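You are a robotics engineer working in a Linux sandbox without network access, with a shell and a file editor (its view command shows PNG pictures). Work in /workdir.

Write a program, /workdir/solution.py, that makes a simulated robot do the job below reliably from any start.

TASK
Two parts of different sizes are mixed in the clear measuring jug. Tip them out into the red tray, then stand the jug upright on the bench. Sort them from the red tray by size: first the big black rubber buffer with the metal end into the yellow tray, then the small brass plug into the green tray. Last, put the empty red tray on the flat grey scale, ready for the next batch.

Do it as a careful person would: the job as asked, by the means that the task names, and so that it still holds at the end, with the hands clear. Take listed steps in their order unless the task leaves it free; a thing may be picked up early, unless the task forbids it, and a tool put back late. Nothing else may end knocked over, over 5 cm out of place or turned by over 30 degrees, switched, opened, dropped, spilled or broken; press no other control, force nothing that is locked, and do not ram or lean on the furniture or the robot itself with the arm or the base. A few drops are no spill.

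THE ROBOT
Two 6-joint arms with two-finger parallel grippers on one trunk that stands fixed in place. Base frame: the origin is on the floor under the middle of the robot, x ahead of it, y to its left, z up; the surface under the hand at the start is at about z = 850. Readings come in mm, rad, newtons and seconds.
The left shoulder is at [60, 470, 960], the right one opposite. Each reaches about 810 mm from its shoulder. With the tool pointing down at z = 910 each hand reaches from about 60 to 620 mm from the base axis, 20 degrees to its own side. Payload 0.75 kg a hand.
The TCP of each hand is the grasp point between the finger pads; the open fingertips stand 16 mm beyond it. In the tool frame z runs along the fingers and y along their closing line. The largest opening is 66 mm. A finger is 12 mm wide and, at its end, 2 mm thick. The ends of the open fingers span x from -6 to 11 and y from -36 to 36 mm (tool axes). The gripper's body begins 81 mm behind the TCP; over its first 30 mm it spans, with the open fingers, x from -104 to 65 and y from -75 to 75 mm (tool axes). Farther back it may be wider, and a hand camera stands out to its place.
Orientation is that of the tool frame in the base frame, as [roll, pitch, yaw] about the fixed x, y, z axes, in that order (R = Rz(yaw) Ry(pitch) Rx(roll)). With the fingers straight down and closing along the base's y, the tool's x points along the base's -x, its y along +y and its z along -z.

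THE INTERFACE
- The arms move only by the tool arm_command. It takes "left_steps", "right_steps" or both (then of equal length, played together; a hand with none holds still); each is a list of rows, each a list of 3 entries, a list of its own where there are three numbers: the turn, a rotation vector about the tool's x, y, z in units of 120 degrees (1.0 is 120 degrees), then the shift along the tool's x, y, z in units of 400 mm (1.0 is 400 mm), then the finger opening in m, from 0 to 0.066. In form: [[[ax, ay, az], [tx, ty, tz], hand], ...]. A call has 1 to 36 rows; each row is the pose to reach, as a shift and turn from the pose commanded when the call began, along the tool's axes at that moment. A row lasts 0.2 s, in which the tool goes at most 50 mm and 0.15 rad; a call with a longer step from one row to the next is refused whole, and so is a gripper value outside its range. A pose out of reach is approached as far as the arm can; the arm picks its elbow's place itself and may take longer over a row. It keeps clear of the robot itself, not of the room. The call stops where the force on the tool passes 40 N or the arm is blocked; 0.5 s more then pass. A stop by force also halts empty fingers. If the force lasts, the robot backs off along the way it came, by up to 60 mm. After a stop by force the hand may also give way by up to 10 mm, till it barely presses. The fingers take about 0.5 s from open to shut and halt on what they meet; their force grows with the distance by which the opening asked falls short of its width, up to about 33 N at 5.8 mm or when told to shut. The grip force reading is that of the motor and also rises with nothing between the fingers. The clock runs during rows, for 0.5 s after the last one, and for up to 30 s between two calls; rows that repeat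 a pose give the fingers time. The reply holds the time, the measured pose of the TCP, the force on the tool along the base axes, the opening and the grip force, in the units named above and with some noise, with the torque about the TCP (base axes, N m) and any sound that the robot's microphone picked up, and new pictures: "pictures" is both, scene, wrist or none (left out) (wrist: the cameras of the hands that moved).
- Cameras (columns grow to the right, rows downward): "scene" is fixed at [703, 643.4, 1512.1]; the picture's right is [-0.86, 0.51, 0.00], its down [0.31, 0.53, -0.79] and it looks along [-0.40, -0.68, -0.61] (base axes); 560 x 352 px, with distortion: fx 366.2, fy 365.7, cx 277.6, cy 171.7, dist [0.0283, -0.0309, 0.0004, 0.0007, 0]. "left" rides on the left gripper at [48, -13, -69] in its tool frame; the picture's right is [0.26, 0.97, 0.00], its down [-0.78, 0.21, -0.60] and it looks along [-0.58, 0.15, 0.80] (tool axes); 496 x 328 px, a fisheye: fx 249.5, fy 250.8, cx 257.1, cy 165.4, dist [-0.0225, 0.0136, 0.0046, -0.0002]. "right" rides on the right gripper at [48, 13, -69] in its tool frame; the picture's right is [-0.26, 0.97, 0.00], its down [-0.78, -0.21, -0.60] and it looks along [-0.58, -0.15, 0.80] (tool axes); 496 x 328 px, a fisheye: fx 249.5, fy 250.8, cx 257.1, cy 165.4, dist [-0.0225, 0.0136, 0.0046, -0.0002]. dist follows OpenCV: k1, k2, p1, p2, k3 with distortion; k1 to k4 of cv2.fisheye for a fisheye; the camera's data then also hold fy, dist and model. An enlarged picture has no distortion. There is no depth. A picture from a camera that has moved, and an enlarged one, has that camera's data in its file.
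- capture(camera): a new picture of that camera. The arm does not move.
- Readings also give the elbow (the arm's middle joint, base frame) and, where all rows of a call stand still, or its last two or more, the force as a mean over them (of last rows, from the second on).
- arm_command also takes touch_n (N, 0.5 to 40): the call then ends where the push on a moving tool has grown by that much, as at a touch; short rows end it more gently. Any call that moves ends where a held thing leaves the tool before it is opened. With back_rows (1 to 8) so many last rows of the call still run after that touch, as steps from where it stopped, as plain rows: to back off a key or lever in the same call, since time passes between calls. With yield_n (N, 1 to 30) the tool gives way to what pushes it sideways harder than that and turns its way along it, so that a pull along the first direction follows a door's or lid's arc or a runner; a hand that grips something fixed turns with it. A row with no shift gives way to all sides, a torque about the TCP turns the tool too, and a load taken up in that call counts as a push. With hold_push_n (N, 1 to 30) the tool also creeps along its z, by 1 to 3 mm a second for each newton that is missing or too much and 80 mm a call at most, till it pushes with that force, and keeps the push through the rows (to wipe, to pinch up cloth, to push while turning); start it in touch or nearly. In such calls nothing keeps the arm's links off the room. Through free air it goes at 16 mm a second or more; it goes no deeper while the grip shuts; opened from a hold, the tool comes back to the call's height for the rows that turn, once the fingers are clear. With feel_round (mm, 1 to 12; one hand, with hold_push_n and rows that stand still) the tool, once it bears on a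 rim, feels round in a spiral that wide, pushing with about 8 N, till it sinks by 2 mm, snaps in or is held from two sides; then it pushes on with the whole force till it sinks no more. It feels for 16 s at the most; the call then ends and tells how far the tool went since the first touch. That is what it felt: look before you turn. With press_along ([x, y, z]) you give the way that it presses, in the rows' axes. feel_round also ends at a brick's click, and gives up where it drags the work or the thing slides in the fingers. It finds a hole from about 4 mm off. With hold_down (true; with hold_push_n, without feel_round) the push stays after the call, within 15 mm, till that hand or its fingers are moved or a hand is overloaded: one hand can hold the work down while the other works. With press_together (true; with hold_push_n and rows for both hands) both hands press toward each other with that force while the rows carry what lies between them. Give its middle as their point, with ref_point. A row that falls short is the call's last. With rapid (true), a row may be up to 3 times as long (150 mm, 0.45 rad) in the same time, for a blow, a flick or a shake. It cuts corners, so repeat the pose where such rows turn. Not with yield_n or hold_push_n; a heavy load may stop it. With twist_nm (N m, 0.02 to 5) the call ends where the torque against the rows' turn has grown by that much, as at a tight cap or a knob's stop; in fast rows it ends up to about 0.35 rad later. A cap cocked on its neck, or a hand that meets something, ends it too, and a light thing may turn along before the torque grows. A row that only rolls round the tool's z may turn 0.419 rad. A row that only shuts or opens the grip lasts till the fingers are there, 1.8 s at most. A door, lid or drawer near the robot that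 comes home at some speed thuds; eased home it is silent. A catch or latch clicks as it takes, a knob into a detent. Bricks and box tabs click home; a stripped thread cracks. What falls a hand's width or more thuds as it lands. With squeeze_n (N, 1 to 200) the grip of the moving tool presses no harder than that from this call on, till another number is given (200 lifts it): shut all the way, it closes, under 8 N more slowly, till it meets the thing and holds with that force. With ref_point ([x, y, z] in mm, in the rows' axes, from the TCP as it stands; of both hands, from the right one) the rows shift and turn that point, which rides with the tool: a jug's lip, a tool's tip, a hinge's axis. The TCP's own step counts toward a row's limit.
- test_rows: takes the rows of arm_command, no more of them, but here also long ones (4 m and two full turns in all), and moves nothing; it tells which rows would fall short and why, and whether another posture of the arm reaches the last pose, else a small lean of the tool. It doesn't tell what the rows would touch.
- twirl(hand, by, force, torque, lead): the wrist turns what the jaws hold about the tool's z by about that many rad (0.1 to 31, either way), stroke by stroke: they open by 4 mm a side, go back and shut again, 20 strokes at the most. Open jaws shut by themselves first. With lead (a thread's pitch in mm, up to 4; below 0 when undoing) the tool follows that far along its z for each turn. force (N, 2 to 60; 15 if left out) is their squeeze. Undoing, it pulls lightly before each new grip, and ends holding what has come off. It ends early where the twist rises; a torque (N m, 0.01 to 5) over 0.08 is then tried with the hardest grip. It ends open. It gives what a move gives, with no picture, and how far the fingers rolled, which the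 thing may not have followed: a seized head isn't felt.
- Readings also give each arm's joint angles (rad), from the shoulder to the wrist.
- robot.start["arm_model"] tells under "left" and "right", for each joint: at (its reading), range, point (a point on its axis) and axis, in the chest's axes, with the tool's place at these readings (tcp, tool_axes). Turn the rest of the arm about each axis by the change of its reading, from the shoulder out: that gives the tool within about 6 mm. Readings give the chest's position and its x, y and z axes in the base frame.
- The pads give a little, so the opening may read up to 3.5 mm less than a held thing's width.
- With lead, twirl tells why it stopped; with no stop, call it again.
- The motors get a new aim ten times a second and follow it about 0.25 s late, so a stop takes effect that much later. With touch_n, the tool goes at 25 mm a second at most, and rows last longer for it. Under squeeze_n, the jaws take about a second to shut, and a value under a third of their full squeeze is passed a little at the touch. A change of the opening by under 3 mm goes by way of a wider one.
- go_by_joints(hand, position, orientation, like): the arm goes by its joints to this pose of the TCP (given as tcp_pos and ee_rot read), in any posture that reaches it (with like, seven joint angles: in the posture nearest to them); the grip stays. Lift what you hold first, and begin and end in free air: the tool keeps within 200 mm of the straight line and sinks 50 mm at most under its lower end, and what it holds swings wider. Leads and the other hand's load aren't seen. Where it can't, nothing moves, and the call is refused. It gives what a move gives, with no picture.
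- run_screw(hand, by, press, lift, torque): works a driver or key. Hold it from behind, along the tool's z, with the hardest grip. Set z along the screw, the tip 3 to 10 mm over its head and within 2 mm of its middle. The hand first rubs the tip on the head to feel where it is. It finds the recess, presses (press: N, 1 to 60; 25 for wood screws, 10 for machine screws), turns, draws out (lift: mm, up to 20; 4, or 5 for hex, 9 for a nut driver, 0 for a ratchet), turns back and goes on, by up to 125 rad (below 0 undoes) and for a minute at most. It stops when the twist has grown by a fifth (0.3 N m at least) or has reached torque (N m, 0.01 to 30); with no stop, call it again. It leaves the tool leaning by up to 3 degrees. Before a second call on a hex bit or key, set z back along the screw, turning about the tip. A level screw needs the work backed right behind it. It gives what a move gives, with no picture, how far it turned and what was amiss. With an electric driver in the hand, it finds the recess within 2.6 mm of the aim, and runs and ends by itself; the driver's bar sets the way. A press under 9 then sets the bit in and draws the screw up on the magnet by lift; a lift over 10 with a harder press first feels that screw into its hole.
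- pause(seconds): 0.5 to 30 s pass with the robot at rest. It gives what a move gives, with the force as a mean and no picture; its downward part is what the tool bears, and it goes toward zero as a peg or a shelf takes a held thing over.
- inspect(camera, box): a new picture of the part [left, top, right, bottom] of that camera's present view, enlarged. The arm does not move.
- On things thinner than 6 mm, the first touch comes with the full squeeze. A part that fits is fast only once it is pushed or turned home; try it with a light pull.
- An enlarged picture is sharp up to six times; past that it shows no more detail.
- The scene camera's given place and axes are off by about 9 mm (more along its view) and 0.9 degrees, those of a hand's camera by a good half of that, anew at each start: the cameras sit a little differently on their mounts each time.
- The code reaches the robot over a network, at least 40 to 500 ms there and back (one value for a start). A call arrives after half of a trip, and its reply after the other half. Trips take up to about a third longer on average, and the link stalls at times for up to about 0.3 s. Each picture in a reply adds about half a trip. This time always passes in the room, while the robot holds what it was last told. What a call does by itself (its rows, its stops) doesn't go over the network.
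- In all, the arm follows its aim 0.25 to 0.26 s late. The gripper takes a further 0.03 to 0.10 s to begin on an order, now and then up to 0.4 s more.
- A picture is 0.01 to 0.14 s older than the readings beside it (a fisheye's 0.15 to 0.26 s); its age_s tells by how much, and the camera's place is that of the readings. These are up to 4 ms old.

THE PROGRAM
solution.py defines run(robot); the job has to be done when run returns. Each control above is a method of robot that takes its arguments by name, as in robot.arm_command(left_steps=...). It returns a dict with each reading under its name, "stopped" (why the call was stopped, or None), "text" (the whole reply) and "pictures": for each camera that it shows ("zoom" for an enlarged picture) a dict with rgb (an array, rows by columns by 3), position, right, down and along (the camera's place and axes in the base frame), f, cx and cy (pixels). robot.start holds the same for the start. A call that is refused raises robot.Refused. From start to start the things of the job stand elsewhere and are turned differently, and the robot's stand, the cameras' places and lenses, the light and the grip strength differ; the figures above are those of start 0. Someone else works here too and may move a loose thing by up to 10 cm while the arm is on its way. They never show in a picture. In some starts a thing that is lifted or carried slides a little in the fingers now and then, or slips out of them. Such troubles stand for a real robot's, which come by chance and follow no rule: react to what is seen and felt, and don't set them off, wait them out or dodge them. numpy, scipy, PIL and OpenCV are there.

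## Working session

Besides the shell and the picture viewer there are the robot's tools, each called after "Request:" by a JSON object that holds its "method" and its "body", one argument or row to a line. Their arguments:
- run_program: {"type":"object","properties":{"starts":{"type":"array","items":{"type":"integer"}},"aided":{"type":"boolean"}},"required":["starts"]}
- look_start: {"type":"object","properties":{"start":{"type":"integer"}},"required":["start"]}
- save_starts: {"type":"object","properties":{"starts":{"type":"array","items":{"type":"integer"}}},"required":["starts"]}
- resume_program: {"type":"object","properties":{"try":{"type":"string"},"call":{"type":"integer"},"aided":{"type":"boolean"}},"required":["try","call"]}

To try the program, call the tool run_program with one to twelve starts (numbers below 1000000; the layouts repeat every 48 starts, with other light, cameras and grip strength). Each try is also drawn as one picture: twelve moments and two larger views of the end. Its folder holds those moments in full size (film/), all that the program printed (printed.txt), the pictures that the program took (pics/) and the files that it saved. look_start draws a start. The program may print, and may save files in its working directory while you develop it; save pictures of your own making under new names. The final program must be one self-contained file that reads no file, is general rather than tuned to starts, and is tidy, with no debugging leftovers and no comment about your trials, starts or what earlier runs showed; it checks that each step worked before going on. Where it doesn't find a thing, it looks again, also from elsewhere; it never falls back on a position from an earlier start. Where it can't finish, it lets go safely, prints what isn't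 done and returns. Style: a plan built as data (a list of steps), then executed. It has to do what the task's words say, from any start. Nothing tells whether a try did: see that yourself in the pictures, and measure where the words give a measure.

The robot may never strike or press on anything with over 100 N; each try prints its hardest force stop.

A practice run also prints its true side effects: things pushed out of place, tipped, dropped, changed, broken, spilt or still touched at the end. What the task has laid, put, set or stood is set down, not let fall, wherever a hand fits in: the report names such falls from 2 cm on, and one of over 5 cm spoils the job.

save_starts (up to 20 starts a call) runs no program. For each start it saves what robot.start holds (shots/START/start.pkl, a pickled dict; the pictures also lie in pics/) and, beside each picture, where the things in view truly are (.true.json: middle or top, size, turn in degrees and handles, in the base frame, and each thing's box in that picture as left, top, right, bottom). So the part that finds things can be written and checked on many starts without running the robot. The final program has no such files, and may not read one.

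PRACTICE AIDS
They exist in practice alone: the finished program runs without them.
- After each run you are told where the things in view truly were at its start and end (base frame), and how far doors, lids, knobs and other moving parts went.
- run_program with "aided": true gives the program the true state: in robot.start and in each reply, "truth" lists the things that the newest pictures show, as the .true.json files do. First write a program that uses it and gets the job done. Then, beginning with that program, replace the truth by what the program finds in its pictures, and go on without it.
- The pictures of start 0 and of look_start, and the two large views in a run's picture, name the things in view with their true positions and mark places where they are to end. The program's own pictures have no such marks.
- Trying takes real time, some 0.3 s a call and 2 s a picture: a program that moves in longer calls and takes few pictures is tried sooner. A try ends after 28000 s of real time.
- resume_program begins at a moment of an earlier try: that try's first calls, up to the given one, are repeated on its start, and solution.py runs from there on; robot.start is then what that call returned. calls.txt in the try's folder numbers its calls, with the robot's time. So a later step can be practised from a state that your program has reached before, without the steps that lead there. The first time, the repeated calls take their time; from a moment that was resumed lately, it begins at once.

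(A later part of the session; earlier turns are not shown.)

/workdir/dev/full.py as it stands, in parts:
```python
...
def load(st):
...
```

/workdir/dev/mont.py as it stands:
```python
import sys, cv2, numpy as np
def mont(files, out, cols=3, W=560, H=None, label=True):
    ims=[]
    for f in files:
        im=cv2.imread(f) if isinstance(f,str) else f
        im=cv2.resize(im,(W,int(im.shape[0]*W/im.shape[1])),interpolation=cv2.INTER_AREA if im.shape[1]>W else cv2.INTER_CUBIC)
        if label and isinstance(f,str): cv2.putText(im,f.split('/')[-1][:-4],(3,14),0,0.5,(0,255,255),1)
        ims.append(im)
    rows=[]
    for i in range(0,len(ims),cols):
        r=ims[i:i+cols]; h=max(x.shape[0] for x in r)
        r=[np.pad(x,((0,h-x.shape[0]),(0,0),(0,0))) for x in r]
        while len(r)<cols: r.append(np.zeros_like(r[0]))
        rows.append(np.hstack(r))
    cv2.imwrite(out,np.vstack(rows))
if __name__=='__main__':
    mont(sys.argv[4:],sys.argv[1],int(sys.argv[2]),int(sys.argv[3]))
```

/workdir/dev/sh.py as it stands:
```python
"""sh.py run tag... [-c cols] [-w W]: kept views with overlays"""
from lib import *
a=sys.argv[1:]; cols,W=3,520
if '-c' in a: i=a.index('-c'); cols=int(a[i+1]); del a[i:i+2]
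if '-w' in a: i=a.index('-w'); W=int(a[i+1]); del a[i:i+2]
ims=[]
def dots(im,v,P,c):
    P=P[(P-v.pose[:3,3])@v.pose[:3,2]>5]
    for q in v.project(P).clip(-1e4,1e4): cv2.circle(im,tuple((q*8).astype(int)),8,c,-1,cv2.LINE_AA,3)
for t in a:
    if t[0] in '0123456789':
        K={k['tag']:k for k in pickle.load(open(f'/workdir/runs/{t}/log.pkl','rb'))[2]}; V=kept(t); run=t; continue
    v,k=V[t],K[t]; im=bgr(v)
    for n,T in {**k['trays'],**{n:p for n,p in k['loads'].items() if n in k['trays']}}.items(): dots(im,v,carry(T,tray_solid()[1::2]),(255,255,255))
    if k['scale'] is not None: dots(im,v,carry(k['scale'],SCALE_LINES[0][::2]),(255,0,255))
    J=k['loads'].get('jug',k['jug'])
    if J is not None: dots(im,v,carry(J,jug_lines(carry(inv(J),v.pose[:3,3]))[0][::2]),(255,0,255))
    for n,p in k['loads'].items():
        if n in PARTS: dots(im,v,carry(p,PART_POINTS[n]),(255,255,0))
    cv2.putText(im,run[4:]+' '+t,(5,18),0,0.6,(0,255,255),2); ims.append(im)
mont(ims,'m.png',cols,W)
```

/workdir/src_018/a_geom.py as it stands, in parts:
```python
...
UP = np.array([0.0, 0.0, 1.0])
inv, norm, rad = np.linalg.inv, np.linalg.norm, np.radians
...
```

Request:
{"method": "run_program", "body": {
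  "starts": [2301,2314,2327,2340,2353,2366,2379,2392],
  "aided": true
}}

```text
start 2301: the program ran to its end; ended at 469 s after 185 calls; force stops 0; side effects: none; picture: runs/021_start2301/film.png
truly, at the start (base frame, mm): measuring jug middle [401.0, 285.0, 922.0], turned -90.0 degrees; parts tray middle [378.0, 38.0, 867.0], turned -15.0 degrees; packing top top [650.0, 145.0, 850.0], turned -90.0 degrees; rubber buffer middle [401.0, 280.0, 879.0], turned -90.0 degrees; parts tray middle [603.0, 207.0, 867.0], turned -7.0 degrees; brass plug middle [401.0, 320.0, 869.0], turned -90.0 degrees; parts tray middle [591.0, 27.0, 867.0], turned 169.0 degrees; flat scale pan top [459.0, -150.0, 868.0], turned -90.0 degrees; emergency stop button middle [540.0, -425.0, 920.0], slid to 0.0 (shut 0.0, open 8.0); reset button middle [540.0, -493.0, 901.0], slid to -0.0 (shut 0.0, open 4.0); stop button middle [540.0, -561.0, 901.0], slid to -0.0 (shut 0.0, open 4.0); start button middle [540.0, -629.0, 901.0], slid to -0.0 (shut 0.0, open 4.0); flat scale tare button middle [355.0, -205.0, 869.0], slid to -0.0 (shut 0.0, open 2.0); roller direction switch middle [610.0, -493.0, 907.0], turned to 90.0 degrees (shut 0.0, open 90.0); main switch middle [610.0, -425.0, 908.0], turned to 90.0 degrees (shut 0.0, open 90.0); mode switch middle [610.0, -561.0, 907.0], turned to 0.0 degrees (shut 0.0, open 90.0)
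truly, at the end (base frame, mm): measuring jug middle [423.0, 436.0, 922.0], turned -82.0 degrees; parts tray middle [457.0, -150.0, 885.0], turned -91.0 degrees; packing top top [650.0, 145.0, 850.0], turned -90.0 degrees; rubber buffer middle [604.0, 208.0, 874.0], turned 153.0 degrees; parts tray middle [603.0, 207.0, 867.0], turned -7.0 degrees; brass plug middle [571.0, 24.0, 869.0], turned 78.0 degrees; parts tray middle [591.0, 27.0, 867.0], turned 169.0 degrees; flat scale pan top [459.0, -150.0, 868.0], turned -90.0 degrees; sponge middle [371.0, 650.0, 866.0]; emergency stop button middle [540.0, -425.0, 920.0], slid to 0.0 (shut 0.0, open 8.0); reset button middle [540.0, -493.0, 901.0], slid to -0.0 (shut 0.0, open 4.0); stop button middle [540.0, -561.0, 901.0], slid to -0.0 (shut 0.0, open 4.0); flat scale tare button middle [355.0, -205.0, 869.0], slid to -0.0 (shut 0.0, open 2.0); start button middle [540.0, -629.0, 901.0], slid to -0.0 (shut 0.0, open 4.0); roller direction switch middle [610.0, -493.0, 907.0], turned to 90.0 degrees (shut 0.0, open 90.0); main switch middle [610.0, -425.0, 908.0], turned to 90.0 degrees (shut 0.0, open 90.0)
truly, parts that move: emergency stop button slides from 0 (shut) to 8 (open) mm: 0 at the start, 0 to 0 on the way, 0 at the end; reset button slides from 0 (shut) to 4 (open) mm: -0 at the start, -0 to -0 on the way, -0 at the end; stop button slides from 0 (shut) to 4 (open) mm: -0 at the start, -0 to -0 on the way, -0 at the end; start button slides from 0 (shut) to 4 (open) mm: -0 at the start, -0 to -0 on the way, -0 at the end; flat scale tare button slides from 0 (shut) to 2 (open) mm: -0 at the start, -0 to -0 on the way, -0 at the end; roller direction switch turns from 0 (shut) to 90 (open) degrees: 90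 at the start, 90 to 90 on the way, 90 at the end; main switch turns from 0 (shut) to 90 (open) degrees: 90 at the start, 90 to 90 on the way, 90 at the end; mode switch turns from 0 (shut) to 90 (open) degrees: 0 at the start, 0 to 0 on the way, 0 at the end
Could not put the buffer into the yellow tray: dropped.
Could not put the plug into the green tray: dropped.
Done.

start 2314: the program ran to its end; ended at 426 s after 168 calls; force stops 0; side effects: plug was dropped, not set down; picture: runs/021_start2314/film.png
truly, at the start (base frame, mm): measuring jug middle [320.0, 224.0, 922.0], turned -90.0 degrees; parts tray middle [363.0, 1.0, 867.0], turned -6.0 degrees; packing top top [600.0, 45.0, 850.0], turned -90.0 degrees; rubber buffer middle [320.0, 219.0, 879.0], turned -90.0 degrees; parts tray middle [515.0, 189.0, 867.0], turned 144.0 degrees; brass plug middle [320.0, 259.0, 869.0], turned -90.0 degrees; parts tray middle [562.0, -15.0, 867.0], turned 178.0 degrees; flat scale pan top [378.0, -211.0, 868.0], turned -90.0 degrees; emergency stop button middle [490.0, -525.0, 920.0], slid to 0.0 (shut 0.0, open 8.0); reset button middle [490.0, -593.0, 901.0], slid to -0.0 (shut 0.0, open 4.0); flat scale tare button middle [274.0, -266.0, 869.0], slid to -0.0 (shut 0.0, open 2.0); main switch middle [560.0, -525.0, 908.0], turned to 90.0 degrees (shut 0.0, open 90.0); stop button middle [490.0, -661.0, 901.0], slid to -0.0 (shut 0.0, open 4.0); roller direction switch middle [560.0, -593.0, 907.0], turned to 90.0 degrees (shut 0.0, open 90.0); flat scale middle [360.0, -211.0, 859.0], turned -90.0 degrees; mode switch middle [560.0, -661.0, 907.0], turned to 0.0 degrees (shut 0.0, open 90.0)
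truly, at the end (base frame, mm): measuring jug middle [335.0, 373.0, 922.0], turned -93.0 degrees; parts tray middle [379.0, -212.0, 885.0], turned -90.0 degrees; packing top top [600.0, 45.0, 850.0], turned -90.0 degrees; rubber buffer middle [521.0, 195.0, 874.0], turned 59.0 degrees; parts tray middle [516.0, 190.0, 867.0], turned 145.0 degrees; brass plug middle [554.0, 18.0, 867.0], turned -43.0 degrees; parts tray middle [561.0, -16.0, 867.0], turned 178.0 degrees; flat scale pan top [378.0, -211.0, 868.0], turned -90.0 degrees; emergency stop button middle [490.0, -525.0, 920.0], slid to 0.0 (shut 0.0, open 8.0); spray bottle middle [510.0, 580.0, 985.0], turned -70.0 degrees; flat scale tare button middle [274.0, -266.0, 869.0], slid to -0.0 (shut 0.0, open 2.0); reset button middle [490.0, -593.0, 901.0], slid to -0.0 (shut 0.0, open 4.0); main switch middle [560.0, -525.0, 908.0], turned to 90.0 degrees (shut 0.0, open 90.0); microfibre cloth middle [515.0, 444.0, 862.0]; stop button middle [490.0, -661.0, 901.0], slid to -0.0 (shut 0.0, open 4.0); roller direction switch middle [560.0, -593.0, 907.0], turned to 90.0 degrees (shut 0.0, open 90.0)
truly, parts that move: emergency stop button slides from 0 (shut) to 8 (open) mm: 0 at the start, 0 to 0 on the way, 0 at the end; reset button slides from 0 (shut) to 4 (open) mm: -0 at the start, -0 to -0 on the way, -0 at the end; flat scale tare button slides from 0 (shut) to 2 (open) mm: -0 at the start, -0 to -0 on the way, -0 at the end; main switch turns from 0 (shut) to 90 (open) degrees: 90 at the start, 90 to 90 on the way, 90 at the end; stop button slides from 0 (shut) to 4 (open) mm: -0 at the start, -0 to -0 on the way, -0 at the end; roller direction switch turns from 0 (shut) to 90 (open) degrees: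 90 at the start, 90 to 90 on the way, 90 at the end; mode switch turns from 0 (shut) to 90 (open) degrees: 0 at the start, 0 to 0 on the way, 0 at the end; print button slides from 0 (shut) to 4 (open) mm: -0 at the start, -0 to -0 on the way, -0 at the end
Could not put the buffer into the yellow tray: dropped.
Could not put the plug into the green tray: dropped.
Done.

start 2327: the program ran to its end; ended at 665 s after 267 calls; force stops 0; side effects: none; picture: runs/021_start2327/film.png
truly, at the start (base frame, mm): measuring jug middle [408.0, 185.0, 922.0], turned -90.0 degrees; parts tray middle [383.0, -38.0, 867.0], turned -88.0 degrees; packing top top [650.0, 45.0, 850.0], turned -90.0 degrees; rubber buffer middle [408.0, 180.0, 879.0], turned -90.0 degrees; parts tray middle [607.0, 151.0, 867.0], turned 168.0 degrees; brass plug middle [408.0, 220.0, 869.0], turned -90.0 degrees; parts tray middle [628.0, -48.0, 867.0], turned 99.0 degrees; flat scale pan top [466.0, -250.0, 868.0], turned -90.0 degrees; flat scale tare button middle [362.0, -305.0, 869.0], slid to -0.0 (shut 0.0, open 2.0); flat scale middle [448.0, -250.0, 859.0], turned -90.0 degrees
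truly, at the end (base frame, mm): measuring jug middle [437.0, 336.0, 922.0], turned -93.0 degrees; parts tray middle [465.0, -249.0, 885.0], turned -89.0 degrees; packing top top [650.0, 45.0, 850.0], turned -90.0 degrees; rubber buffer middle [604.0, 165.0, 873.0], turned 60.0 degrees; parts tray middle [614.0, 155.0, 867.0], turned 166.0 degrees; brass plug middle [654.0, -70.0, 867.0], turned 29.0 degrees; parts tray middle [654.0, -49.0, 867.0], turned 90.0 degrees; flat scale pan top [466.0, -250.0, 868.0], turned -90.0 degrees; flat scale tare button middle [362.0, -305.0, 869.0], slid to -0.0 (shut 0.0, open 2.0); emergency stop button middle [540.0, -525.0, 920.0], slid to 0.0 (shut 0.0, open 8.0); reset button middle [540.0, -593.0, 901.0], slid to -0.0 (shut 0.0, open 4.0); flat scale middle [448.0, -250.0, 859.0], turned -90.0 degrees; stop button middle [540.0, -661.0, 901.0], slid to -0.0 (shut 0.0, open 4.0); main switch middle [610.0, -525.0, 908.0], turned to 90.0 degrees (shut 0.0, open 90.0); microfibre cloth middle [565.0, 444.0, 862.0]; roller direction switch middle [610.0, -593.0, 907.0], turned to 90.0 degrees (shut 0.0, open 90.0)
truly, parts that move: flat scale tare button slides from 0 (shut) to 2 (open) mm: -0 at the start, -0 to -0 on the way, -0 at the end; emergency stop button slides from 0 (shut) to 8 (open) mm: 0 at the start, 0 to 0 on the way, 0 at the end; reset button slides from 0 (shut) to 4 (open) mm: -0 at the start, -0 to -0 on the way, -0 at the end; main switch turns from 0 (shut) to 90 (open) degrees: 90 at the start, 90 to 90 on the way, 90 at the end; roller direction switch turns from 0 (shut) to 90 (open) degrees: 90 at the start, 90 to 90 on the way, 90 at the end; stop button slides from 0 (shut) to 4 (open) mm: -0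 at the start, -0 to -0 on the way, -0 at the end; start button slides from 0 (shut) to 4 (open) mm: -0 at the start, -0 to -0 on the way, -0 at the end; mode switch turns from 0 (shut) to 90 (open) degrees: 0 at the start, 0 to 0 on the way, 0 at the end
Could not put the buffer into the yellow tray: dropped.
Could not put the plug into the green tray: dropped.
Done.

start 2340: the program ran to its end; ended at 507 s after 193 calls; force stops 0; side effects: none; picture: runs/021_start2340/film.png
truly, at the start (base frame, mm): measuring jug middle [320.0, 124.0, 922.0], turned -90.0 degrees; parts tray middle [291.0, -111.0, 867.0], turned 155.0 degrees; packing top top [600.0, 45.0, 850.0], turned -90.0 degrees; rubber buffer middle [320.0, 119.0, 879.0], turned -90.0 degrees; parts tray middle [513.0, 48.0, 867.0], turned 13.0 degrees; brass plug middle [320.0, 159.0, 869.0], turned -90.0 degrees; parts tray middle [575.0, -112.0, 867.0], turned 1.0 degrees; flat scale pan top [378.0, -311.0, 868.0], turned -90.0 degrees; flat scale middle [360.0, -311.0, 859.0], turned -90.0 degrees; flat scale tare button middle [274.0, -366.0, 869.0], slid to -0.0 (shut 0.0, open 2.0); emergency stop button middle [490.0, -525.0, 920.0], slid to 0.0 (shut 0.0, open 8.0)
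truly, at the end (base frame, mm): measuring jug middle [341.0, 273.0, 922.0], turned -96.0 degrees; parts tray middle [378.0, -311.0, 885.0], turned 90.0 degrees; packing top top [600.0, 45.0, 850.0], turned -90.0 degrees; rubber buffer middle [519.0, 59.0, 874.0], turned -149.0 degrees; parts tray middle [514.0, 48.0, 867.0], turned 14.0 degrees; brass plug middle [594.0, -81.0, 867.0], turned 74.0 degrees; parts tray middle [575.0, -112.0, 867.0], turned 1.0 degrees; flat scale pan top [378.0, -311.0, 868.0], turned -90.0 degrees; flat scale tare button middle [274.0, -366.0, 869.0], slid to -0.0 (shut 0.0, open 2.0); emergency stop button middle [490.0, -525.0, 920.0], slid to 0.0 (shut 0.0, open 8.0); spray bottle middle [510.0, 580.0, 985.0], turned -70.0 degrees; flat scale middle [360.0, -311.0, 859.0], turned -90.0 degrees; reset button middle [490.0, -593.0, 901.0], slid to -0.0 (shut 0.0, open 4.0); microfibre cloth middle [516.0, 444.0, 862.0]; main switch middle [560.0, -525.0, 908.0], turned to 90.0 degrees (shut 0.0, open 90.0); stop button middle [490.0, -661.0, 901.0], slid to -0.0 (shut 0.0, open 4.0)
truly, parts that move: flat scale tare button slides from 0 (shut) to 2 (open) mm: -0 at the start, -0 to -0 on the way, -0 at the end; emergency stop button slides from 0 (shut) to 8 (open) mm: 0 at the start, 0 to 0 on the way, 0 at the end; reset button slides from 0 (shut) to 4 (open) mm: -0 at the start, -0 to -0 on the way, -0 at the end; main switch turns from 0 (shut) to 90 (open) degrees: 90 at the start, 90 to 90 on the way, 90 at the end; stop button slides from 0 (shut) to 4 (open) mm: -0 at the start, -0 to -0 on the way, -0 at the end; roller direction switch turns from 0 (shut) to 90 (open) degrees: 90 at the start, 90 to 90 on the way, 90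 at the end; start button slides from 0 (shut) to 4 (open) mm: -0 at the start, -0 to -0 on the way, -0 at the end; print button slides from 0 (shut) to 4 (open) mm: -0 at the start, -0 to -0 on the way, -0 at the end
Could not put the buffer into the yellow tray: dropped.
Could not put the plug into the green tray: dropped.
Done.

start 2353: the program ran to its end; ended at 509 s after 206 calls; force stops 0; side effects: none; picture: runs/021_start2353/film.png
truly, at the start (base frame, mm): measuring jug middle [310.0, 285.0, 922.0], turned -90.0 degrees; parts tray middle [316.0, 26.0, 867.0], turned 170.0 degrees; packing top top [650.0, 145.0, 850.0], turned -90.0 degrees; rubber buffer middle [310.0, 280.0, 879.0], turned -90.0 degrees; parts tray middle [527.0, 261.0, 867.0], turned 99.0 degrees; brass plug middle [310.0, 320.0, 869.0], turned -90.0 degrees; parts tray middle [561.0, 22.0, 867.0], turned 101.0 degrees; flat scale pan top [368.0, -150.0, 868.0], turned -90.0 degrees; emergency stop button middle [540.0, -425.0, 920.0], slid to 0.0 (shut 0.0, open 8.0); reset button middle [540.0, -493.0, 901.0], slid to -0.0 (shut 0.0, open 4.0); stop button middle [540.0, -561.0, 901.0], slid to -0.0 (shut 0.0, open 4.0); start button middle [540.0, -629.0, 901.0], slid to -0.0 (shut 0.0, open 4.0); flat scale tare button middle [264.0, -205.0, 869.0], slid to -0.0 (shut 0.0, open 2.0); roller direction switch middle [610.0, -493.0, 907.0], turned to 90.0 degrees (shut 0.0, open 90.0); main switch middle [610.0, -425.0, 908.0], turned to 90.0 degrees (shut 0.0, open 90.0); mode switch middle [610.0, -561.0, 907.0], turned to 0.0 degrees (shut 0.0, open 90.0)
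truly, at the end (base frame, mm): measuring jug middle [322.0, 438.0, 922.0], turned -93.0 degrees; parts tray middle [365.0, -154.0, 885.0], turned 89.0 degrees; packing top top [650.0, 145.0, 850.0], turned -90.0 degrees; rubber buffer middle [527.0, 263.0, 874.0], turned -83.0 degrees; parts tray middle [527.0, 261.0, 867.0], turned 99.0 degrees; brass plug middle [568.0, 31.0, 867.0], turned 134.0 degrees; parts tray middle [561.0, 22.0, 867.0], turned 101.0 degrees; flat scale pan top [368.0, -151.0, 868.0], turned -90.0 degrees; sponge middle [280.0, 650.0, 866.0]; emergency stop button middle [540.0, -425.0, 920.0], slid to 0.0 (shut 0.0, open 8.0); reset button middle [540.0, -493.0, 901.0], slid to -0.0 (shut 0.0, open 4.0); stop button middle [540.0, -561.0, 901.0], slid to -0.0 (shut 0.0, open 4.0); flat scale tare button middle [263.0, -205.0, 869.0], slid to -0.0 (shut 0.0, open 2.0); start button middle [540.0, -629.0, 901.0], slid to -0.0 (shut 0.0, open 4.0); roller direction switch middle [610.0, -493.0, 907.0], turned to 90.0 degrees (shut 0.0, open 90.0); main switch middle [610.0, -425.0, 908.0], turned to 90.0 degrees (shut 0.0, open 90.0)
truly, parts that move: emergency stop button slides from 0 (shut) to 8 (open) mm: 0 at the start, 0 to 0 on the way, 0 at the end; reset button slides from 0 (shut) to 4 (open) mm: -0 at the start, -0 to -0 on the way, -0 at the end; stop button slides from 0 (shut) to 4 (open) mm: -0 at the start, -0 to -0 on the way, -0 at the end; start button slides from 0 (shut) to 4 (open) mm: -0 at the start, -0 to -0 on the way, -0 at the end; flat scale tare button slides from 0 (shut) to 2 (open) mm: -0 at the start, -0 to -0 on the way, -0 at the end; roller direction switch turns from 0 (shut) to 90 (open) degrees: 90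 at the start, 90 to 90 on the way, 90 at the end; main switch turns from 0 (shut) to 90 (open) degrees: 90 at the start, 90 to 90 on the way, 90 at the end; mode switch turns from 0 (shut) to 90 (open) degrees: 0 at the start, 0 to 0 on the way, 0 at the end
Could not put the buffer into the yellow tray: dropped.
Could not put the plug into the green tray: it slipped from the left hand.
Could not put the plug into the green tray: dropped.
Done.

start 2366: the program ran to its end; ended at 485 s after 192 calls; force stops 0; side effects: none; picture: runs/021_start2366/film.png
truly, at the start (base frame, mm): measuring jug middle [373.0, 235.0, 922.0], turned -90.0 degrees; parts tray middle [308.0, 3.0, 867.0], turned -156.0 degrees; packing top top [600.0, 95.0, 850.0], turned -90.0 degrees; rubber buffer middle [373.0, 230.0, 879.0], turned -90.0 degrees; parts tray middle [570.0, 212.0, 867.0], turned 173.0 degrees; brass plug middle [373.0, 270.0, 869.0], turned -90.0 degrees; parts tray middle [583.0, 0.0, 867.0], turned -90.0 degrees; flat scale pan top [431.0, -200.0, 868.0], turned -90.0 degrees; emergency stop button middle [490.0, -475.0, 920.0], slid to 0.0 (shut 0.0, open 8.0); reset button middle [490.0, -543.0, 901.0], slid to -0.0 (shut 0.0, open 4.0); stop button middle [490.0, -611.0, 901.0], slid to -0.0 (shut 0.0, open 4.0); main switch middle [560.0, -475.0, 908.0], turned to 90.0 degrees (shut 0.0, open 90.0); flat scale tare button middle [327.0, -255.0, 869.0], slid to -0.0 (shut 0.0, open 2.0); roller direction switch middle [560.0, -543.0, 907.0], turned to 90.0 degrees (shut 0.0, open 90.0); start button middle [490.0, -679.0, 901.0], slid to -0.0 (shut 0.0, open 4.0); mode switch middle [560.0, -611.0, 907.0], turned to 0.0 degrees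 (shut 0.0, open 90.0)
truly, at the end (base frame, mm): measuring jug middle [399.0, 379.0, 922.0], turned -95.0 degrees; parts tray middle [430.0, -198.0, 885.0], turned 90.0 degrees; packing top top [600.0, 95.0, 850.0], turned -90.0 degrees; rubber buffer middle [577.0, 212.0, 874.0], turned 65.0 degrees; parts tray middle [568.0, 213.0, 867.0], turned 173.0 degrees; brass plug middle [585.0, -13.0, 867.0], turned 82.0 degrees; parts tray middle [584.0, 0.0, 867.0], turned -90.0 degrees; flat scale pan top [431.0, -200.0, 868.0], turned -90.0 degrees; emergency stop button middle [490.0, -475.0, 920.0], slid to 0.0 (shut 0.0, open 8.0); sponge middle [343.0, 600.0, 866.0]; reset button middle [490.0, -543.0, 901.0], slid to -0.0 (shut 0.0, open 4.0); flat scale tare button middle [327.0, -255.0, 869.0], slid to -0.0 (shut 0.0, open 2.0); stop button middle [490.0, -611.0, 901.0], slid to -0.0 (shut 0.0, open 4.0); main switch middle [560.0, -475.0, 908.0], turned to 90.0 degrees (shut 0.0, open 90.0); roller direction switch middle [560.0, -543.0, 907.0], turned to 90.0 degrees (shut 0.0, open 90.0); start button middle [490.0, -679.0, 901.0], slid to -0.0 (shut 0.0, open 4.0)
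truly, parts that move: emergency stop button slides from 0 (shut) to 8 (open) mm: 0 at the start, 0 to 0 on the way, 0 at the end; reset button slides from 0 (shut) to 4 (open) mm: -0 at the start, -0 to -0 on the way, -0 at the end; stop button slides from 0 (shut) to 4 (open) mm: -0 at the start, -0 to -0 on the way, -0 at the end; main switch turns from 0 (shut) to 90 (open) degrees: 90 at the start, 90 to 90 on the way, 90 at the end; flat scale tare button slides from 0 (shut) to 2 (open) mm: -0 at the start, -0 to -0 on the way, -0 at the end; roller direction switch turns from 0 (shut) to 90 (open) degrees: 90 at the start, 90 to 90 on the way, 90 at the end; start button slides from 0 (shut) to 4 (open) mm: -0 at the start, -0 to -0 on the way, -0 at the end; mode switch turns from 0 (shut) to 90 (open) degrees: 0 at the start, 0 to 0 on the way, 0 at the end
Could not put the buffer into the yellow tray: dropped.
Could not put the plug into the green tray: dropped.
Done.

start 2379: the program ran to its end; ended at 473 s after 185 calls; force stops 0; side effects: none; picture: runs/021_start2379/film.png
truly, at the start (base frame, mm): measuring jug middle [288.0, 285.0, 922.0], turned -90.0 degrees; parts tray middle [308.0, 50.0, 867.0], turned -90.0 degrees; packing top top [600.0, 145.0, 850.0], turned -90.0 degrees; rubber buffer middle [288.0, 280.0, 879.0], turned -90.0 degrees; parts tray middle [492.0, 252.0, 867.0], turned 155.0 degrees; brass plug middle [288.0, 320.0, 869.0], turned -90.0 degrees; parts tray middle [551.0, 51.0, 867.0], turned -27.0 degrees; flat scale pan top [346.0, -150.0, 868.0], turned -90.0 degrees; emergency stop button middle [490.0, -425.0, 920.0], slid to 0.0 (shut 0.0, open 8.0); reset button middle [490.0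, -493.0, 901.0], slid to -0.0 (shut 0.0, open 4.0); stop button middle [490.0, -561.0, 901.0], slid to -0.0 (shut 0.0, open 4.0); start button middle [490.0, -629.0, 901.0], slid to -0.0 (shut 0.0, open 4.0); roller direction switch middle [560.0, -493.0, 907.0], turned to 90.0 degrees (shut 0.0, open 90.0); main switch middle [560.0, -425.0, 908.0], turned to 90.0 degrees (shut 0.0, open 90.0); mode switch middle [560.0, -561.0, 907.0], turned to 0.0 degrees (shut 0.0, open 90.0); speed dial middle [490.0, -697.0, 906.0], turned to 45.0 degrees (shut 0.0, open 90.0)
truly, at the end (base frame, mm): measuring jug middle [305.0, 375.0, 922.0], turned -93.0 degrees; parts tray middle [348.0, -149.0, 885.0], turned -90.0 degrees; packing top top [600.0, 145.0, 850.0], turned -90.0 degrees; rubber buffer middle [487.0, 250.0, 873.0], turned -116.0 degrees; parts tray middle [487.0, 255.0, 867.0], turned 155.0 degrees; brass plug middle [533.0, 64.0, 867.0], turned 61.0 degrees; parts tray middle [578.0, 43.0, 867.0], turned -29.0 degrees; flat scale pan top [346.0, -150.0, 868.0], turned -90.0 degrees; emergency stop button middle [490.0, -425.0, 920.0], slid to 0.0 (shut 0.0, open 8.0); reset button middle [490.0, -493.0, 901.0], slid to -0.0 (shut 0.0, open 4.0); stop button middle [490.0, -561.0, 901.0], slid to -0.0 (shut 0.0, open 4.0); start button middle [490.0, -629.0, 901.0], slid to -0.0 (shut 0.0, open 4.0); roller direction switch middle [560.0, -493.0, 907.0], turned to 90.0 degrees (shut 0.0, open 90.0); main switch middle [560.0, -425.0, 908.0], turned to 90.0 degrees (shut 0.0, open 90.0); spray bottle middle [510.0, 680.0, 985.0], turned -70.0 degrees; mode switch middle [560.0, -561.0, 907.0], turned to 0.0 degrees (shut 0.0, open 90.0)
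truly, parts that move: emergency stop button slides from 0 (shut) to 8 (open) mm: 0 at the start, 0 to 0 on the way, 0 at the end; reset button slides from 0 (shut) to 4 (open) mm: -0 at the start, -0 to -0 on the way, -0 at the end; stop button slides from 0 (shut) to 4 (open) mm: -0 at the start, -0 to -0 on the way, -0 at the end; start button slides from 0 (shut) to 4 (open) mm: -0 at the start, -0 to -0 on the way, -0 at the end; roller direction switch turns from 0 (shut) to 90 (open) degrees: 90 at the start, 90 to 90 on the way, 90 at the end; main switch turns from 0 (shut) to 90 (open) degrees: 90 at the start, 90 to 90 on the way, 90 at the end; mode switch turns from 0 (shut) to 90 (open) degrees: 0 at the start, 0 to 0 on the way, 0 at the end; speed dial turns from 0 (shut) to 90 (open) degrees: 45 at the start, 45 to 45 on the way, 45 at the end
Could not put the buffer into the yellow tray: dropped.
Could not put the plug into the green tray: dropped.
Done.

start 2392: the program ran to its end; ended at 439 s after 183 calls; force stops 0; side effects: none; picture: runs/021_start2392/film.png
truly, at the start (base frame, mm): measuring jug middle [320.0, 281.0, 922.0], turned -90.0 degrees; parts tray middle [281.0, 33.0, 867.0], turned 3.0 degrees; packing top top [600.0, 95.0, 850.0], turned -90.0 degrees; rubber buffer middle [320.0, 276.0, 879.0], turned -90.0 degrees; parts tray middle [487.0, 226.0, 867.0], turned 9.0 degrees; brass plug middle [320.0, 316.0, 869.0], turned -90.0 degrees; parts tray middle [499.0, 46.0, 867.0], turned 10.0 degrees; flat scale pan top [378.0, -154.0, 868.0], turned -90.0 degrees; emergency stop button middle [490.0, -475.0, 920.0], slid to 0.0 (shut 0.0, open 8.0); reset button middle [490.0, -543.0, 901.0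], slid to -0.0 (shut 0.0, open 4.0); stop button middle [490.0, -611.0, 901.0], slid to -0.0 (shut 0.0, open 4.0); main switch middle [560.0, -475.0, 908.0], turned to 90.0 degrees (shut 0.0, open 90.0); roller direction switch middle [560.0, -543.0, 907.0], turned to 90.0 degrees (shut 0.0, open 90.0); start button middle [490.0, -679.0, 901.0], slid to -0.0 (shut 0.0, open 4.0); mode switch middle [560.0, -611.0, 907.0], turned to 0.0 degrees (shut 0.0, open 90.0); flat scale tare button middle [274.0, -209.0, 869.0], slid to -0.0 (shut 0.0, open 2.0)
truly, at the end (base frame, mm): measuring jug middle [329.0, 435.0, 922.0], turned -89.0 degrees; parts tray middle [378.0, -151.0, 885.0], turned -90.0 degrees; packing top top [600.0, 95.0, 850.0], turned -90.0 degrees; rubber buffer middle [486.0, 227.0, 879.0], turned 100.0 degrees; parts tray middle [487.0, 226.0, 867.0], turned 9.0 degrees; brass plug middle [501.0, 40.0, 867.0], turned 21.0 degrees; parts tray middle [499.0, 46.0, 867.0], turned 10.0 degrees; flat scale pan top [378.0, -154.0, 868.0], turned -90.0 degrees; emergency stop button middle [490.0, -475.0, 920.0], slid to 0.0 (shut 0.0, open 8.0); reset button middle [490.0, -543.0, 901.0], slid to -0.0 (shut 0.0, open 4.0); spray bottle middle [510.0, 630.0, 985.0], turned -70.0 degrees; stop button middle [490.0, -611.0, 901.0], slid to -0.0 (shut 0.0, open 4.0); main switch middle [560.0, -475.0, 908.0], turned to 90.0 degrees (shut 0.0, open 90.0); microfibre cloth middle [515.0, 494.0, 862.0]; roller direction switch middle [560.0, -543.0, 907.0], turned to 90.0 degrees (shut 0.0, open 90.0); start button middle [490.0, -679.0, 901.0], slid to -0.0 (shut 0.0, open 4.0)
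truly, parts that move: emergency stop button slides from 0 (shut) to 8 (open) mm: 0 at the start, 0 to 0 on the way, 0 at the end; reset button slides from 0 (shut) to 4 (open) mm: -0 at the start, -0 to -0 on the way, -0 at the end; stop button slides from 0 (shut) to 4 (open) mm: -0 at the start, -0 to -0 on the way, -0 at the end; main switch turns from 0 (shut) to 90 (open) degrees: 90 at the start, 90 to 90 on the way, 90 at the end; roller direction switch turns from 0 (shut) to 90 (open) degrees: 90 at the start, 90 to 90 on the way, 90 at the end; start button slides from 0 (shut) to 4 (open) mm: -0 at the start, -0 to -0 on the way, -0 at the end; mode switch turns from 0 (shut) to 90 (open) degrees: 0 at the start, 0 to 0 on the way, 0 at the end; flat scale tare button slides from 0 (shut) to 2 (open) mm: -0 at the start, -0 to -0 on the way, -0 at the end
Could not put the buffer into the yellow tray: dropped.
Could not put the plug into the green tray: dropped.
Done.
```

```bash
cd /workdir; for s in 2327 2379; do echo $s; sed -n '/DROP/,/put_on_scale/p' runs/021_start$s/notes.txt | grep -v "let_go\|FAILED\|TROUBLE\|STOPPED\|touch\|spot_sc\|cpu\|== g" | sed 's/ red \[.*//; s/  */ /g' | cut -c1-100 | grep -v "^\[[0-9]*\] look [a-z]* [gry]* *$"; done
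```

```text
2327
[75] DROP 0.45
[81] == bring buffer yellow
[84] fit_part buffer 1 <[575.1 81.2 876.1] tilt3 yaw19> 0.79
[87] fit_part buffer 2 <[574.9 81.4 875.7] tilt2 yaw47> 0.82
[87] plan_grasp buffer (5.96 left <[572.1 87.4 899.4] tilt148 yaw-57> 22.00 8.00)
[90] fit_part buffer 1 <[574.7 81.5 875.1] tilt0 yaw47> 0.81
[90] plan_grasp buffer (4.80 left <[571.3 87. 898.9] tilt148 yaw-58> 22.00 8.00)
[97] close_in left err [1.6 1.6 2.5] gap 6.90
[106] put_down left <[598.6 164.3 898.2] tilt150 yaw151>
[108] fit_part buffer 1 <[609.1 164.2 874. ] tilt90 yaw58> 0.86
[108] == bring plug green
[112] fit_part plug 1 <[332. 62.1 867.5] tilt92 yaw-106> 0.79
[115] fit_part plug 2 <[333.7 62. 868.9] tilt98 yaw6> 0.72
[115] plan_grasp plug (6.28 right <[349.3 52.4 880.4] tilt155 yaw166> 37.40 31.00)
[118] fit_part plug 1 <[332.8 62.3 867.4] tilt93 yaw65> 0.80
[118] plan_grasp plug (4.31 right <[347.1 53. 878.2] tilt157 yaw164> 37.40 31.00)
[125] close_in right err [-0.5 -0.1 1.2] gap 26.70
[126] DROP 0.54
[132] == bring plug green
[134] look right g MOVED {'green': 25}
[135] fit_part plug 1 <[575.7 -28.9 864.8] tilt102 yaw137> 0.80
[138] fit_part buffer 2 <[560.9 -8.5 882. ] tilt45 yaw113> 0.20
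[138] fit_part plug 2 <[575.4 -28.3 864.9] tilt99 yaw137> 0.78
[138] plan_grasp plug (7.89 right <[568.3 -34.4 874.2] tilt148 yaw-138> 45.00 31.00)
[141] fit_part plug 1 <[575.8 -27.4 865.3] tilt95 yaw134> 0.90
[141] plan_grasp plug (6.68 right <[568.5 -33.3 873.9] tilt148 yaw-138> 45.00 31.00)
[148] close_in right err [0.3 0.9 0.3] gap 30.20
[158] put_down right <[365.8 -8.7 881. ] tilt158 yaw-155>
[160] fit_part plug 1 <[368.9 -4.9 868.8] tilt100 yaw-152> 0.78
[163] fit_part plug 1 <[371.8 -4.5 870.1] tilt88 yaw-25> 0.81
[166] fit_part plug 2 <[370.3 -5.3 868.8] tilt100 yaw-132> 0.81
[166] plan_grasp plug (8.35 right <[366.4 -8.3 877.7] tilt176 yaw-150> 45.00 31.00)
[169] fit_part plug 1 <[369.8 -3.6 869.4] tilt93 yaw-64> 0.84
[169] plan_grasp plug (7.26 right <[365.6 -6.3 877.3] tilt177 yaw-152> 45.00 31.00)
[176] close_in right err [ 1. -0.4 4.9] gap 29.20
[185] put_down right <[375.9 0.8 874. ] tilt168 yaw26>
[187] fit_part plug 1 <[368.9 1.1 867.4] tilt93 yaw112> 0.72
[190] fit_part plug 1 <[368.4 1.1 869.1] tilt96 yaw110> 0.83
[193] fit_part plug 2 <[368. 1.6 869.1] tilt96 yaw72> 0.81
[193] plan_grasp plug (8.35 right <[365.8 3.9 880.5] tilt174 yaw-67> 44.00 30.00)
[196] fit_part plug 1 <[368.7 1.9 868.9] tilt98 yaw57> 0.83
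[196] plan_grasp plug (7.22 right <[366. 4. 880.3] tilt172 yaw-67> 44.00 30.00)
[203] close_in right err [0.9 0.3 2.2] gap 29.60
[212] put_down right <[369. -1.7 878.8] tilt168 yaw-34>
[214] fit_part plug 1 <[373.6 -0. 868.7] tilt102 yaw139> 0.81
[217] fit_part plug 1 <[371.9 -0.7 869.2] tilt96 yaw141> 0.83
[220] fit_part plug 2 <[371.8 -0.8 869.1] tilt96 yaw-28> 0.83
[220] plan_grasp plug (8.36 right <[368.6 -0.3 880.5] tilt174 yaw-33> 44.00 30.00)
[223] fit_part plug 1 <[373. -0.2 868.9] tilt99 yaw-29> 0.83
[223] plan_grasp plug (7.21 right <[369.5 -0. 880.2] tilt171 yaw-35> 44.00 30.00)
[230] close_in right err [ 0.7 -1.6 -0.3] gap 29.80
[240] put_down right <[655.7 -81.1 880.4] tilt136 yaw-145>
[242] fit_part plug 1 <[658. -73.7 867.6] tilt97 yaw-134> 0.75
[242] == put_on_scale red
2379
[72] DROP 0.20
[78] == bring buffer yellow
[81] fit_part buffer 1 <[341. 83.3 874. ] tilt91 yaw10> 0.87
[84] fit_part buffer 2 <[340.7 82.8 874. ] tilt92 yaw1> 0.83
[84] fit_part plug 2 <[350. 121.3 867.5] tilt92 yaw14> 0.64
[84] plan_grasp buffer (7.17 left <[345.5 75.1 900.1] tilt172 yaw28> 44.00 30.00)
[87] fit_part buffer 1 <[341.2 83.6 874. ] tilt91 yaw15> 0.88
[87] plan_grasp buffer (6.00 left <[346.2 75.4 899.8] tilt172 yaw28> 44.00 30.00)
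[94] close_in left err [ 1.7 -0.6 1.1] gap 29.10
[103] put_down left <[497.6 252.1 901. ] tilt168 yaw64>
[105] fit_part buffer 1 <[490.4 254.8 874. ] tilt91 yaw46> 0.82
[105] == bring plug green
[108] fit_part plug 1 <[348.5 121.9 868.9] tilt97 yaw13> 0.80
[111] fit_part buffer 2 <[286. 169.1 881. ] tilt53 yaw96> 0.16
[111] fit_part plug 2 <[348.9 121.7 867.3] tilt95 yaw-177> 0.60
[111] plan_grasp plug (4.90 left <[346.8 109.7 876.9] tilt157 yaw102> 28.00 24.00)
[114] fit_part plug 1 <[348.7 124. 868.5] tilt100 yaw155> 0.76
[114] plan_grasp plug (3.70 left <[343.8 123.7 879.4] tilt155 yaw100> 35.00 31.00)
[121] close_in left err [1.6 1. 0.6] gap 26.50
[122] DROP 0.45
[128] == bring plug green
[130] look left gy MOVED {'green': 26}
[131] fit_part plug 1 <[467.6 95.1 868. ] tilt14 yaw7> 0.88
[134] fit_part plug 2 <[469.7 94.3 865.4] tilt178 yaw-111> 0.89
[134] plan_grasp plug (8.72 left <[468.1 97.6 876.4] tilt172 yaw-58> 45.00 31.00)
[137] fit_part plug 1 <[470.5 93.6 866. ] tilt175 yaw-112> 0.95
[137] plan_grasp plug (7.56 left <[469.6 96.7 877. ] tilt171 yaw-59> 45.00 31.00)
[144] close_in left err [ 0.4 -0.1 -0. ] gap 30.20
[153] put_down left <[557.2 64.4 884.6] tilt150 yaw141>
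[155] fit_part plug 1 <[536.6 71.5 869.1] tilt97 yaw-131> 0.76
[155] == put_on_scale red
```

```bash
cd /workdir; sed -n '/bring plug green/,/put_on_scale/p' runs/019_start2222/notes.txt | grep -v "touch" | sed 's/ red \[.*//; s/  */ /g' | cut -c1-100; cd dev; python sh.py 019_start2222 w92 w114 -c 2 -w 600
```

```text
[83] == bring plug green
[85] look left r 
[86] fit_part plug 1 <[364.7 69. 868.8] tilt98 yaw52> 0.82
[88] look left gr 
[89] fit_part plug 2 <[364.8 68.6 867.6] tilt97 yaw29> 0.71
[89] plan_grasp plug (6.04 right <[363.2 60.7 878.1] tilt156 yaw-72> 30.40 24.00)
[92] look right gr MOVED {'green': 54}
[93] fit_part plug 1 <[361.9 63. 869.3] tilt94 yaw53> 0.89
[93] plan_grasp plug (5.58 right <[361.6 56.6 876.8] tilt160 yaw-76> 33.00 24.00)
[100] close_in right err [-3.1 -1. -5.3] gap 22.20
[103] look right gr 
[109] put_down right <[330.5 4.2 883.4] tilt158 yaw-88>
[110] look right gr 
[111] fit_part plug 1 <[334.9 12.6 869.1] tilt95 yaw-9> 0.82
[114] look left gry MOVED {'green': 51}
[115] fit_part plug 1 <[339.5 19.4 869.5] tilt92 yaw171> 0.81
[117] look left r 
[118] fit_part plug 2 <[339.9 20.6 869.1] tilt96 yaw168> 0.76
[118] plan_grasp plug (8.40 left <[341.8 31.4 877.5] tilt177 yaw-98> 45.00 31.00)
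[120] look left r 
[121] fit_part plug 1 <[338.8 20.8 868.7] tilt101 yaw166> 0.83
[121] plan_grasp plug (7.28 left <[340.4 31.5 877.8] tilt179 yaw-98> 45.00 31.00)
[128] close_in left err [-1.4 1.4 2.3] gap 30.20
[131] look left g 
[137] put_down left <[601.3 24.1 887.6] tilt136 yaw139>
[138] look left g 
[139] fit_part plug 1 <[609.7 6. 869.6] tilt90 yaw39> 0.82
[139] == put_on_scale red
```

View /workdir/dev/m.png

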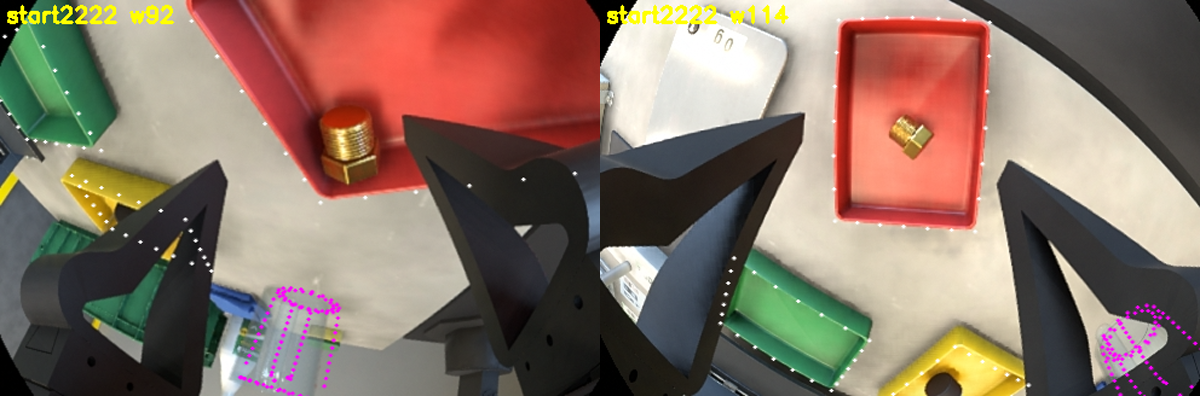

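```bash
cd /workdir/dev; cat lib.py | head -30; cat > t50.py <<'E'
from lib import *
import glob
rows=[]
for d in sorted(glob.glob('/workdir/runs/019_*')+glob.glob('/workdir/runs/021_*')):
    K=pickle.load(open(d+'/log.pkl','rb'))[2]; notes=open(d+'/notes.txt').read().split('\n')
    seen={}
    for l in notes:
        p=l.split(' ')
        if len(p)>3 and p[1]=='look': seen['w'+p[0][1:-1]]=p[3]
    for k in K:
        if k['tag'] in seen:
            for n,T in k['trays'].items():
                s=T[:3,3]+17*UP-k['pose'][:3,3]; r=norm(s[:2])/abs(s[2])
                rows.append((r,n[0] in seen[k['tag']],k['camera']=='scene'))
                if '2222' in d and k['tag']=='w92': print(n,r)
R=np.array(rows)
for a,b in zip([0,.5,1,1.25,1.5,1.75,2,2.5],[.5,1,1.25,1.5,1.75,2,2.5,9]):
    m=(R[:,0]>=a)&(R[:,0]<b); print(a,b,m.sum(),R[m,1].sum(),'scene',(R[m,1]*R[m,2]).sum())
E
python t50.py
```

```text
import glob,pickle,json,time,sys
for f in sorted(glob.glob('/workdir/src/[a-y]_*.py')): exec(compile(open(f).read(),f,'exec'))
from mont import mont
np.set_printoptions(precision=2,suppress=True,linewidth=170)
def shot(i): return pickle.load(open(f'/workdir/shots/{i}/start.pkl','rb'))
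def truth(i):
    th={}
    for c in ['scene','left','right']:
        for t in json.load(open(f'/workdir/shots/{i}/pics/000_{c}.true.json'))['things']:
            th[(t['name'],tuple(t.get('centre',t.get('top'))))]=t
    return list(th.values())
def layout(tr):
    T=[(t['centre'][0],t['centre'][1],np.radians(t['yaw'])) for t in tr if t['name']=='parts tray']; d={}
    if len(T)==3:
        red=min(T,key=lambda t:t[0]+0.5*t[1]); T.remove(red); T.sort(key=lambda t:t[1])
        d=dict(red=red,green=T[0],yellow=T[1])
    for t in tr:
        if t['name']=='measuring jug': a=np.radians(t['yaw']+180); d['jug']=(t['centre'][0]+14.5*np.cos(a),t['centre'][1]+14.5*np.sin(a),a)
        if t['name']=='flat scale pan': d['pan']=(t['top'][0],t['top'][1],np.radians(t['yaw']))
    return {k:np.array(v) for k,v in d.items()}
LAY=[layout(truth(i)) for i in range(48)]
def kept(run):
    K=pickle.load(open(f'/workdir/runs/{run}/log.pkl','rb'))[2]; out={}
    for k in K:
        v=View.__new__(View); v.camera,v.picture,v.rgb=k['camera'],k['picture'],k['picture']['rgb']; v.given=camera_pose(v.picture); v.pose=k['pose']; v.focal=v.picture['f']
        v.arms,v.gaps,v.mount=k['arms'],k['gaps'],k['mount']; v.__dict__.update(k.get('extra',{})); v.truth=k['truth']; v.trays=k['trays']; v.call=k['call']; out[k['tag']]=v
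    return out
def bgr(v): return v.rgb[...,::-1].copy()
red 0.44981563660081897
green 2.5439395690610294
yellow 2.9217850122687468
0 0.5 375 350.0 scene 99.0
0.5 1 853 696.0 scene 422.0
1 1.25 297 140.0 scene 30.0
1.25 1.5 134 64.0 scene 20.0
1.5 1.75 124 43.0 scene 0.0
1.75 2 102 35.0 scene 0.0
2 2.5 139 60.0 scene 0.0
2.5 9 85 22.0 scene 0.0
```

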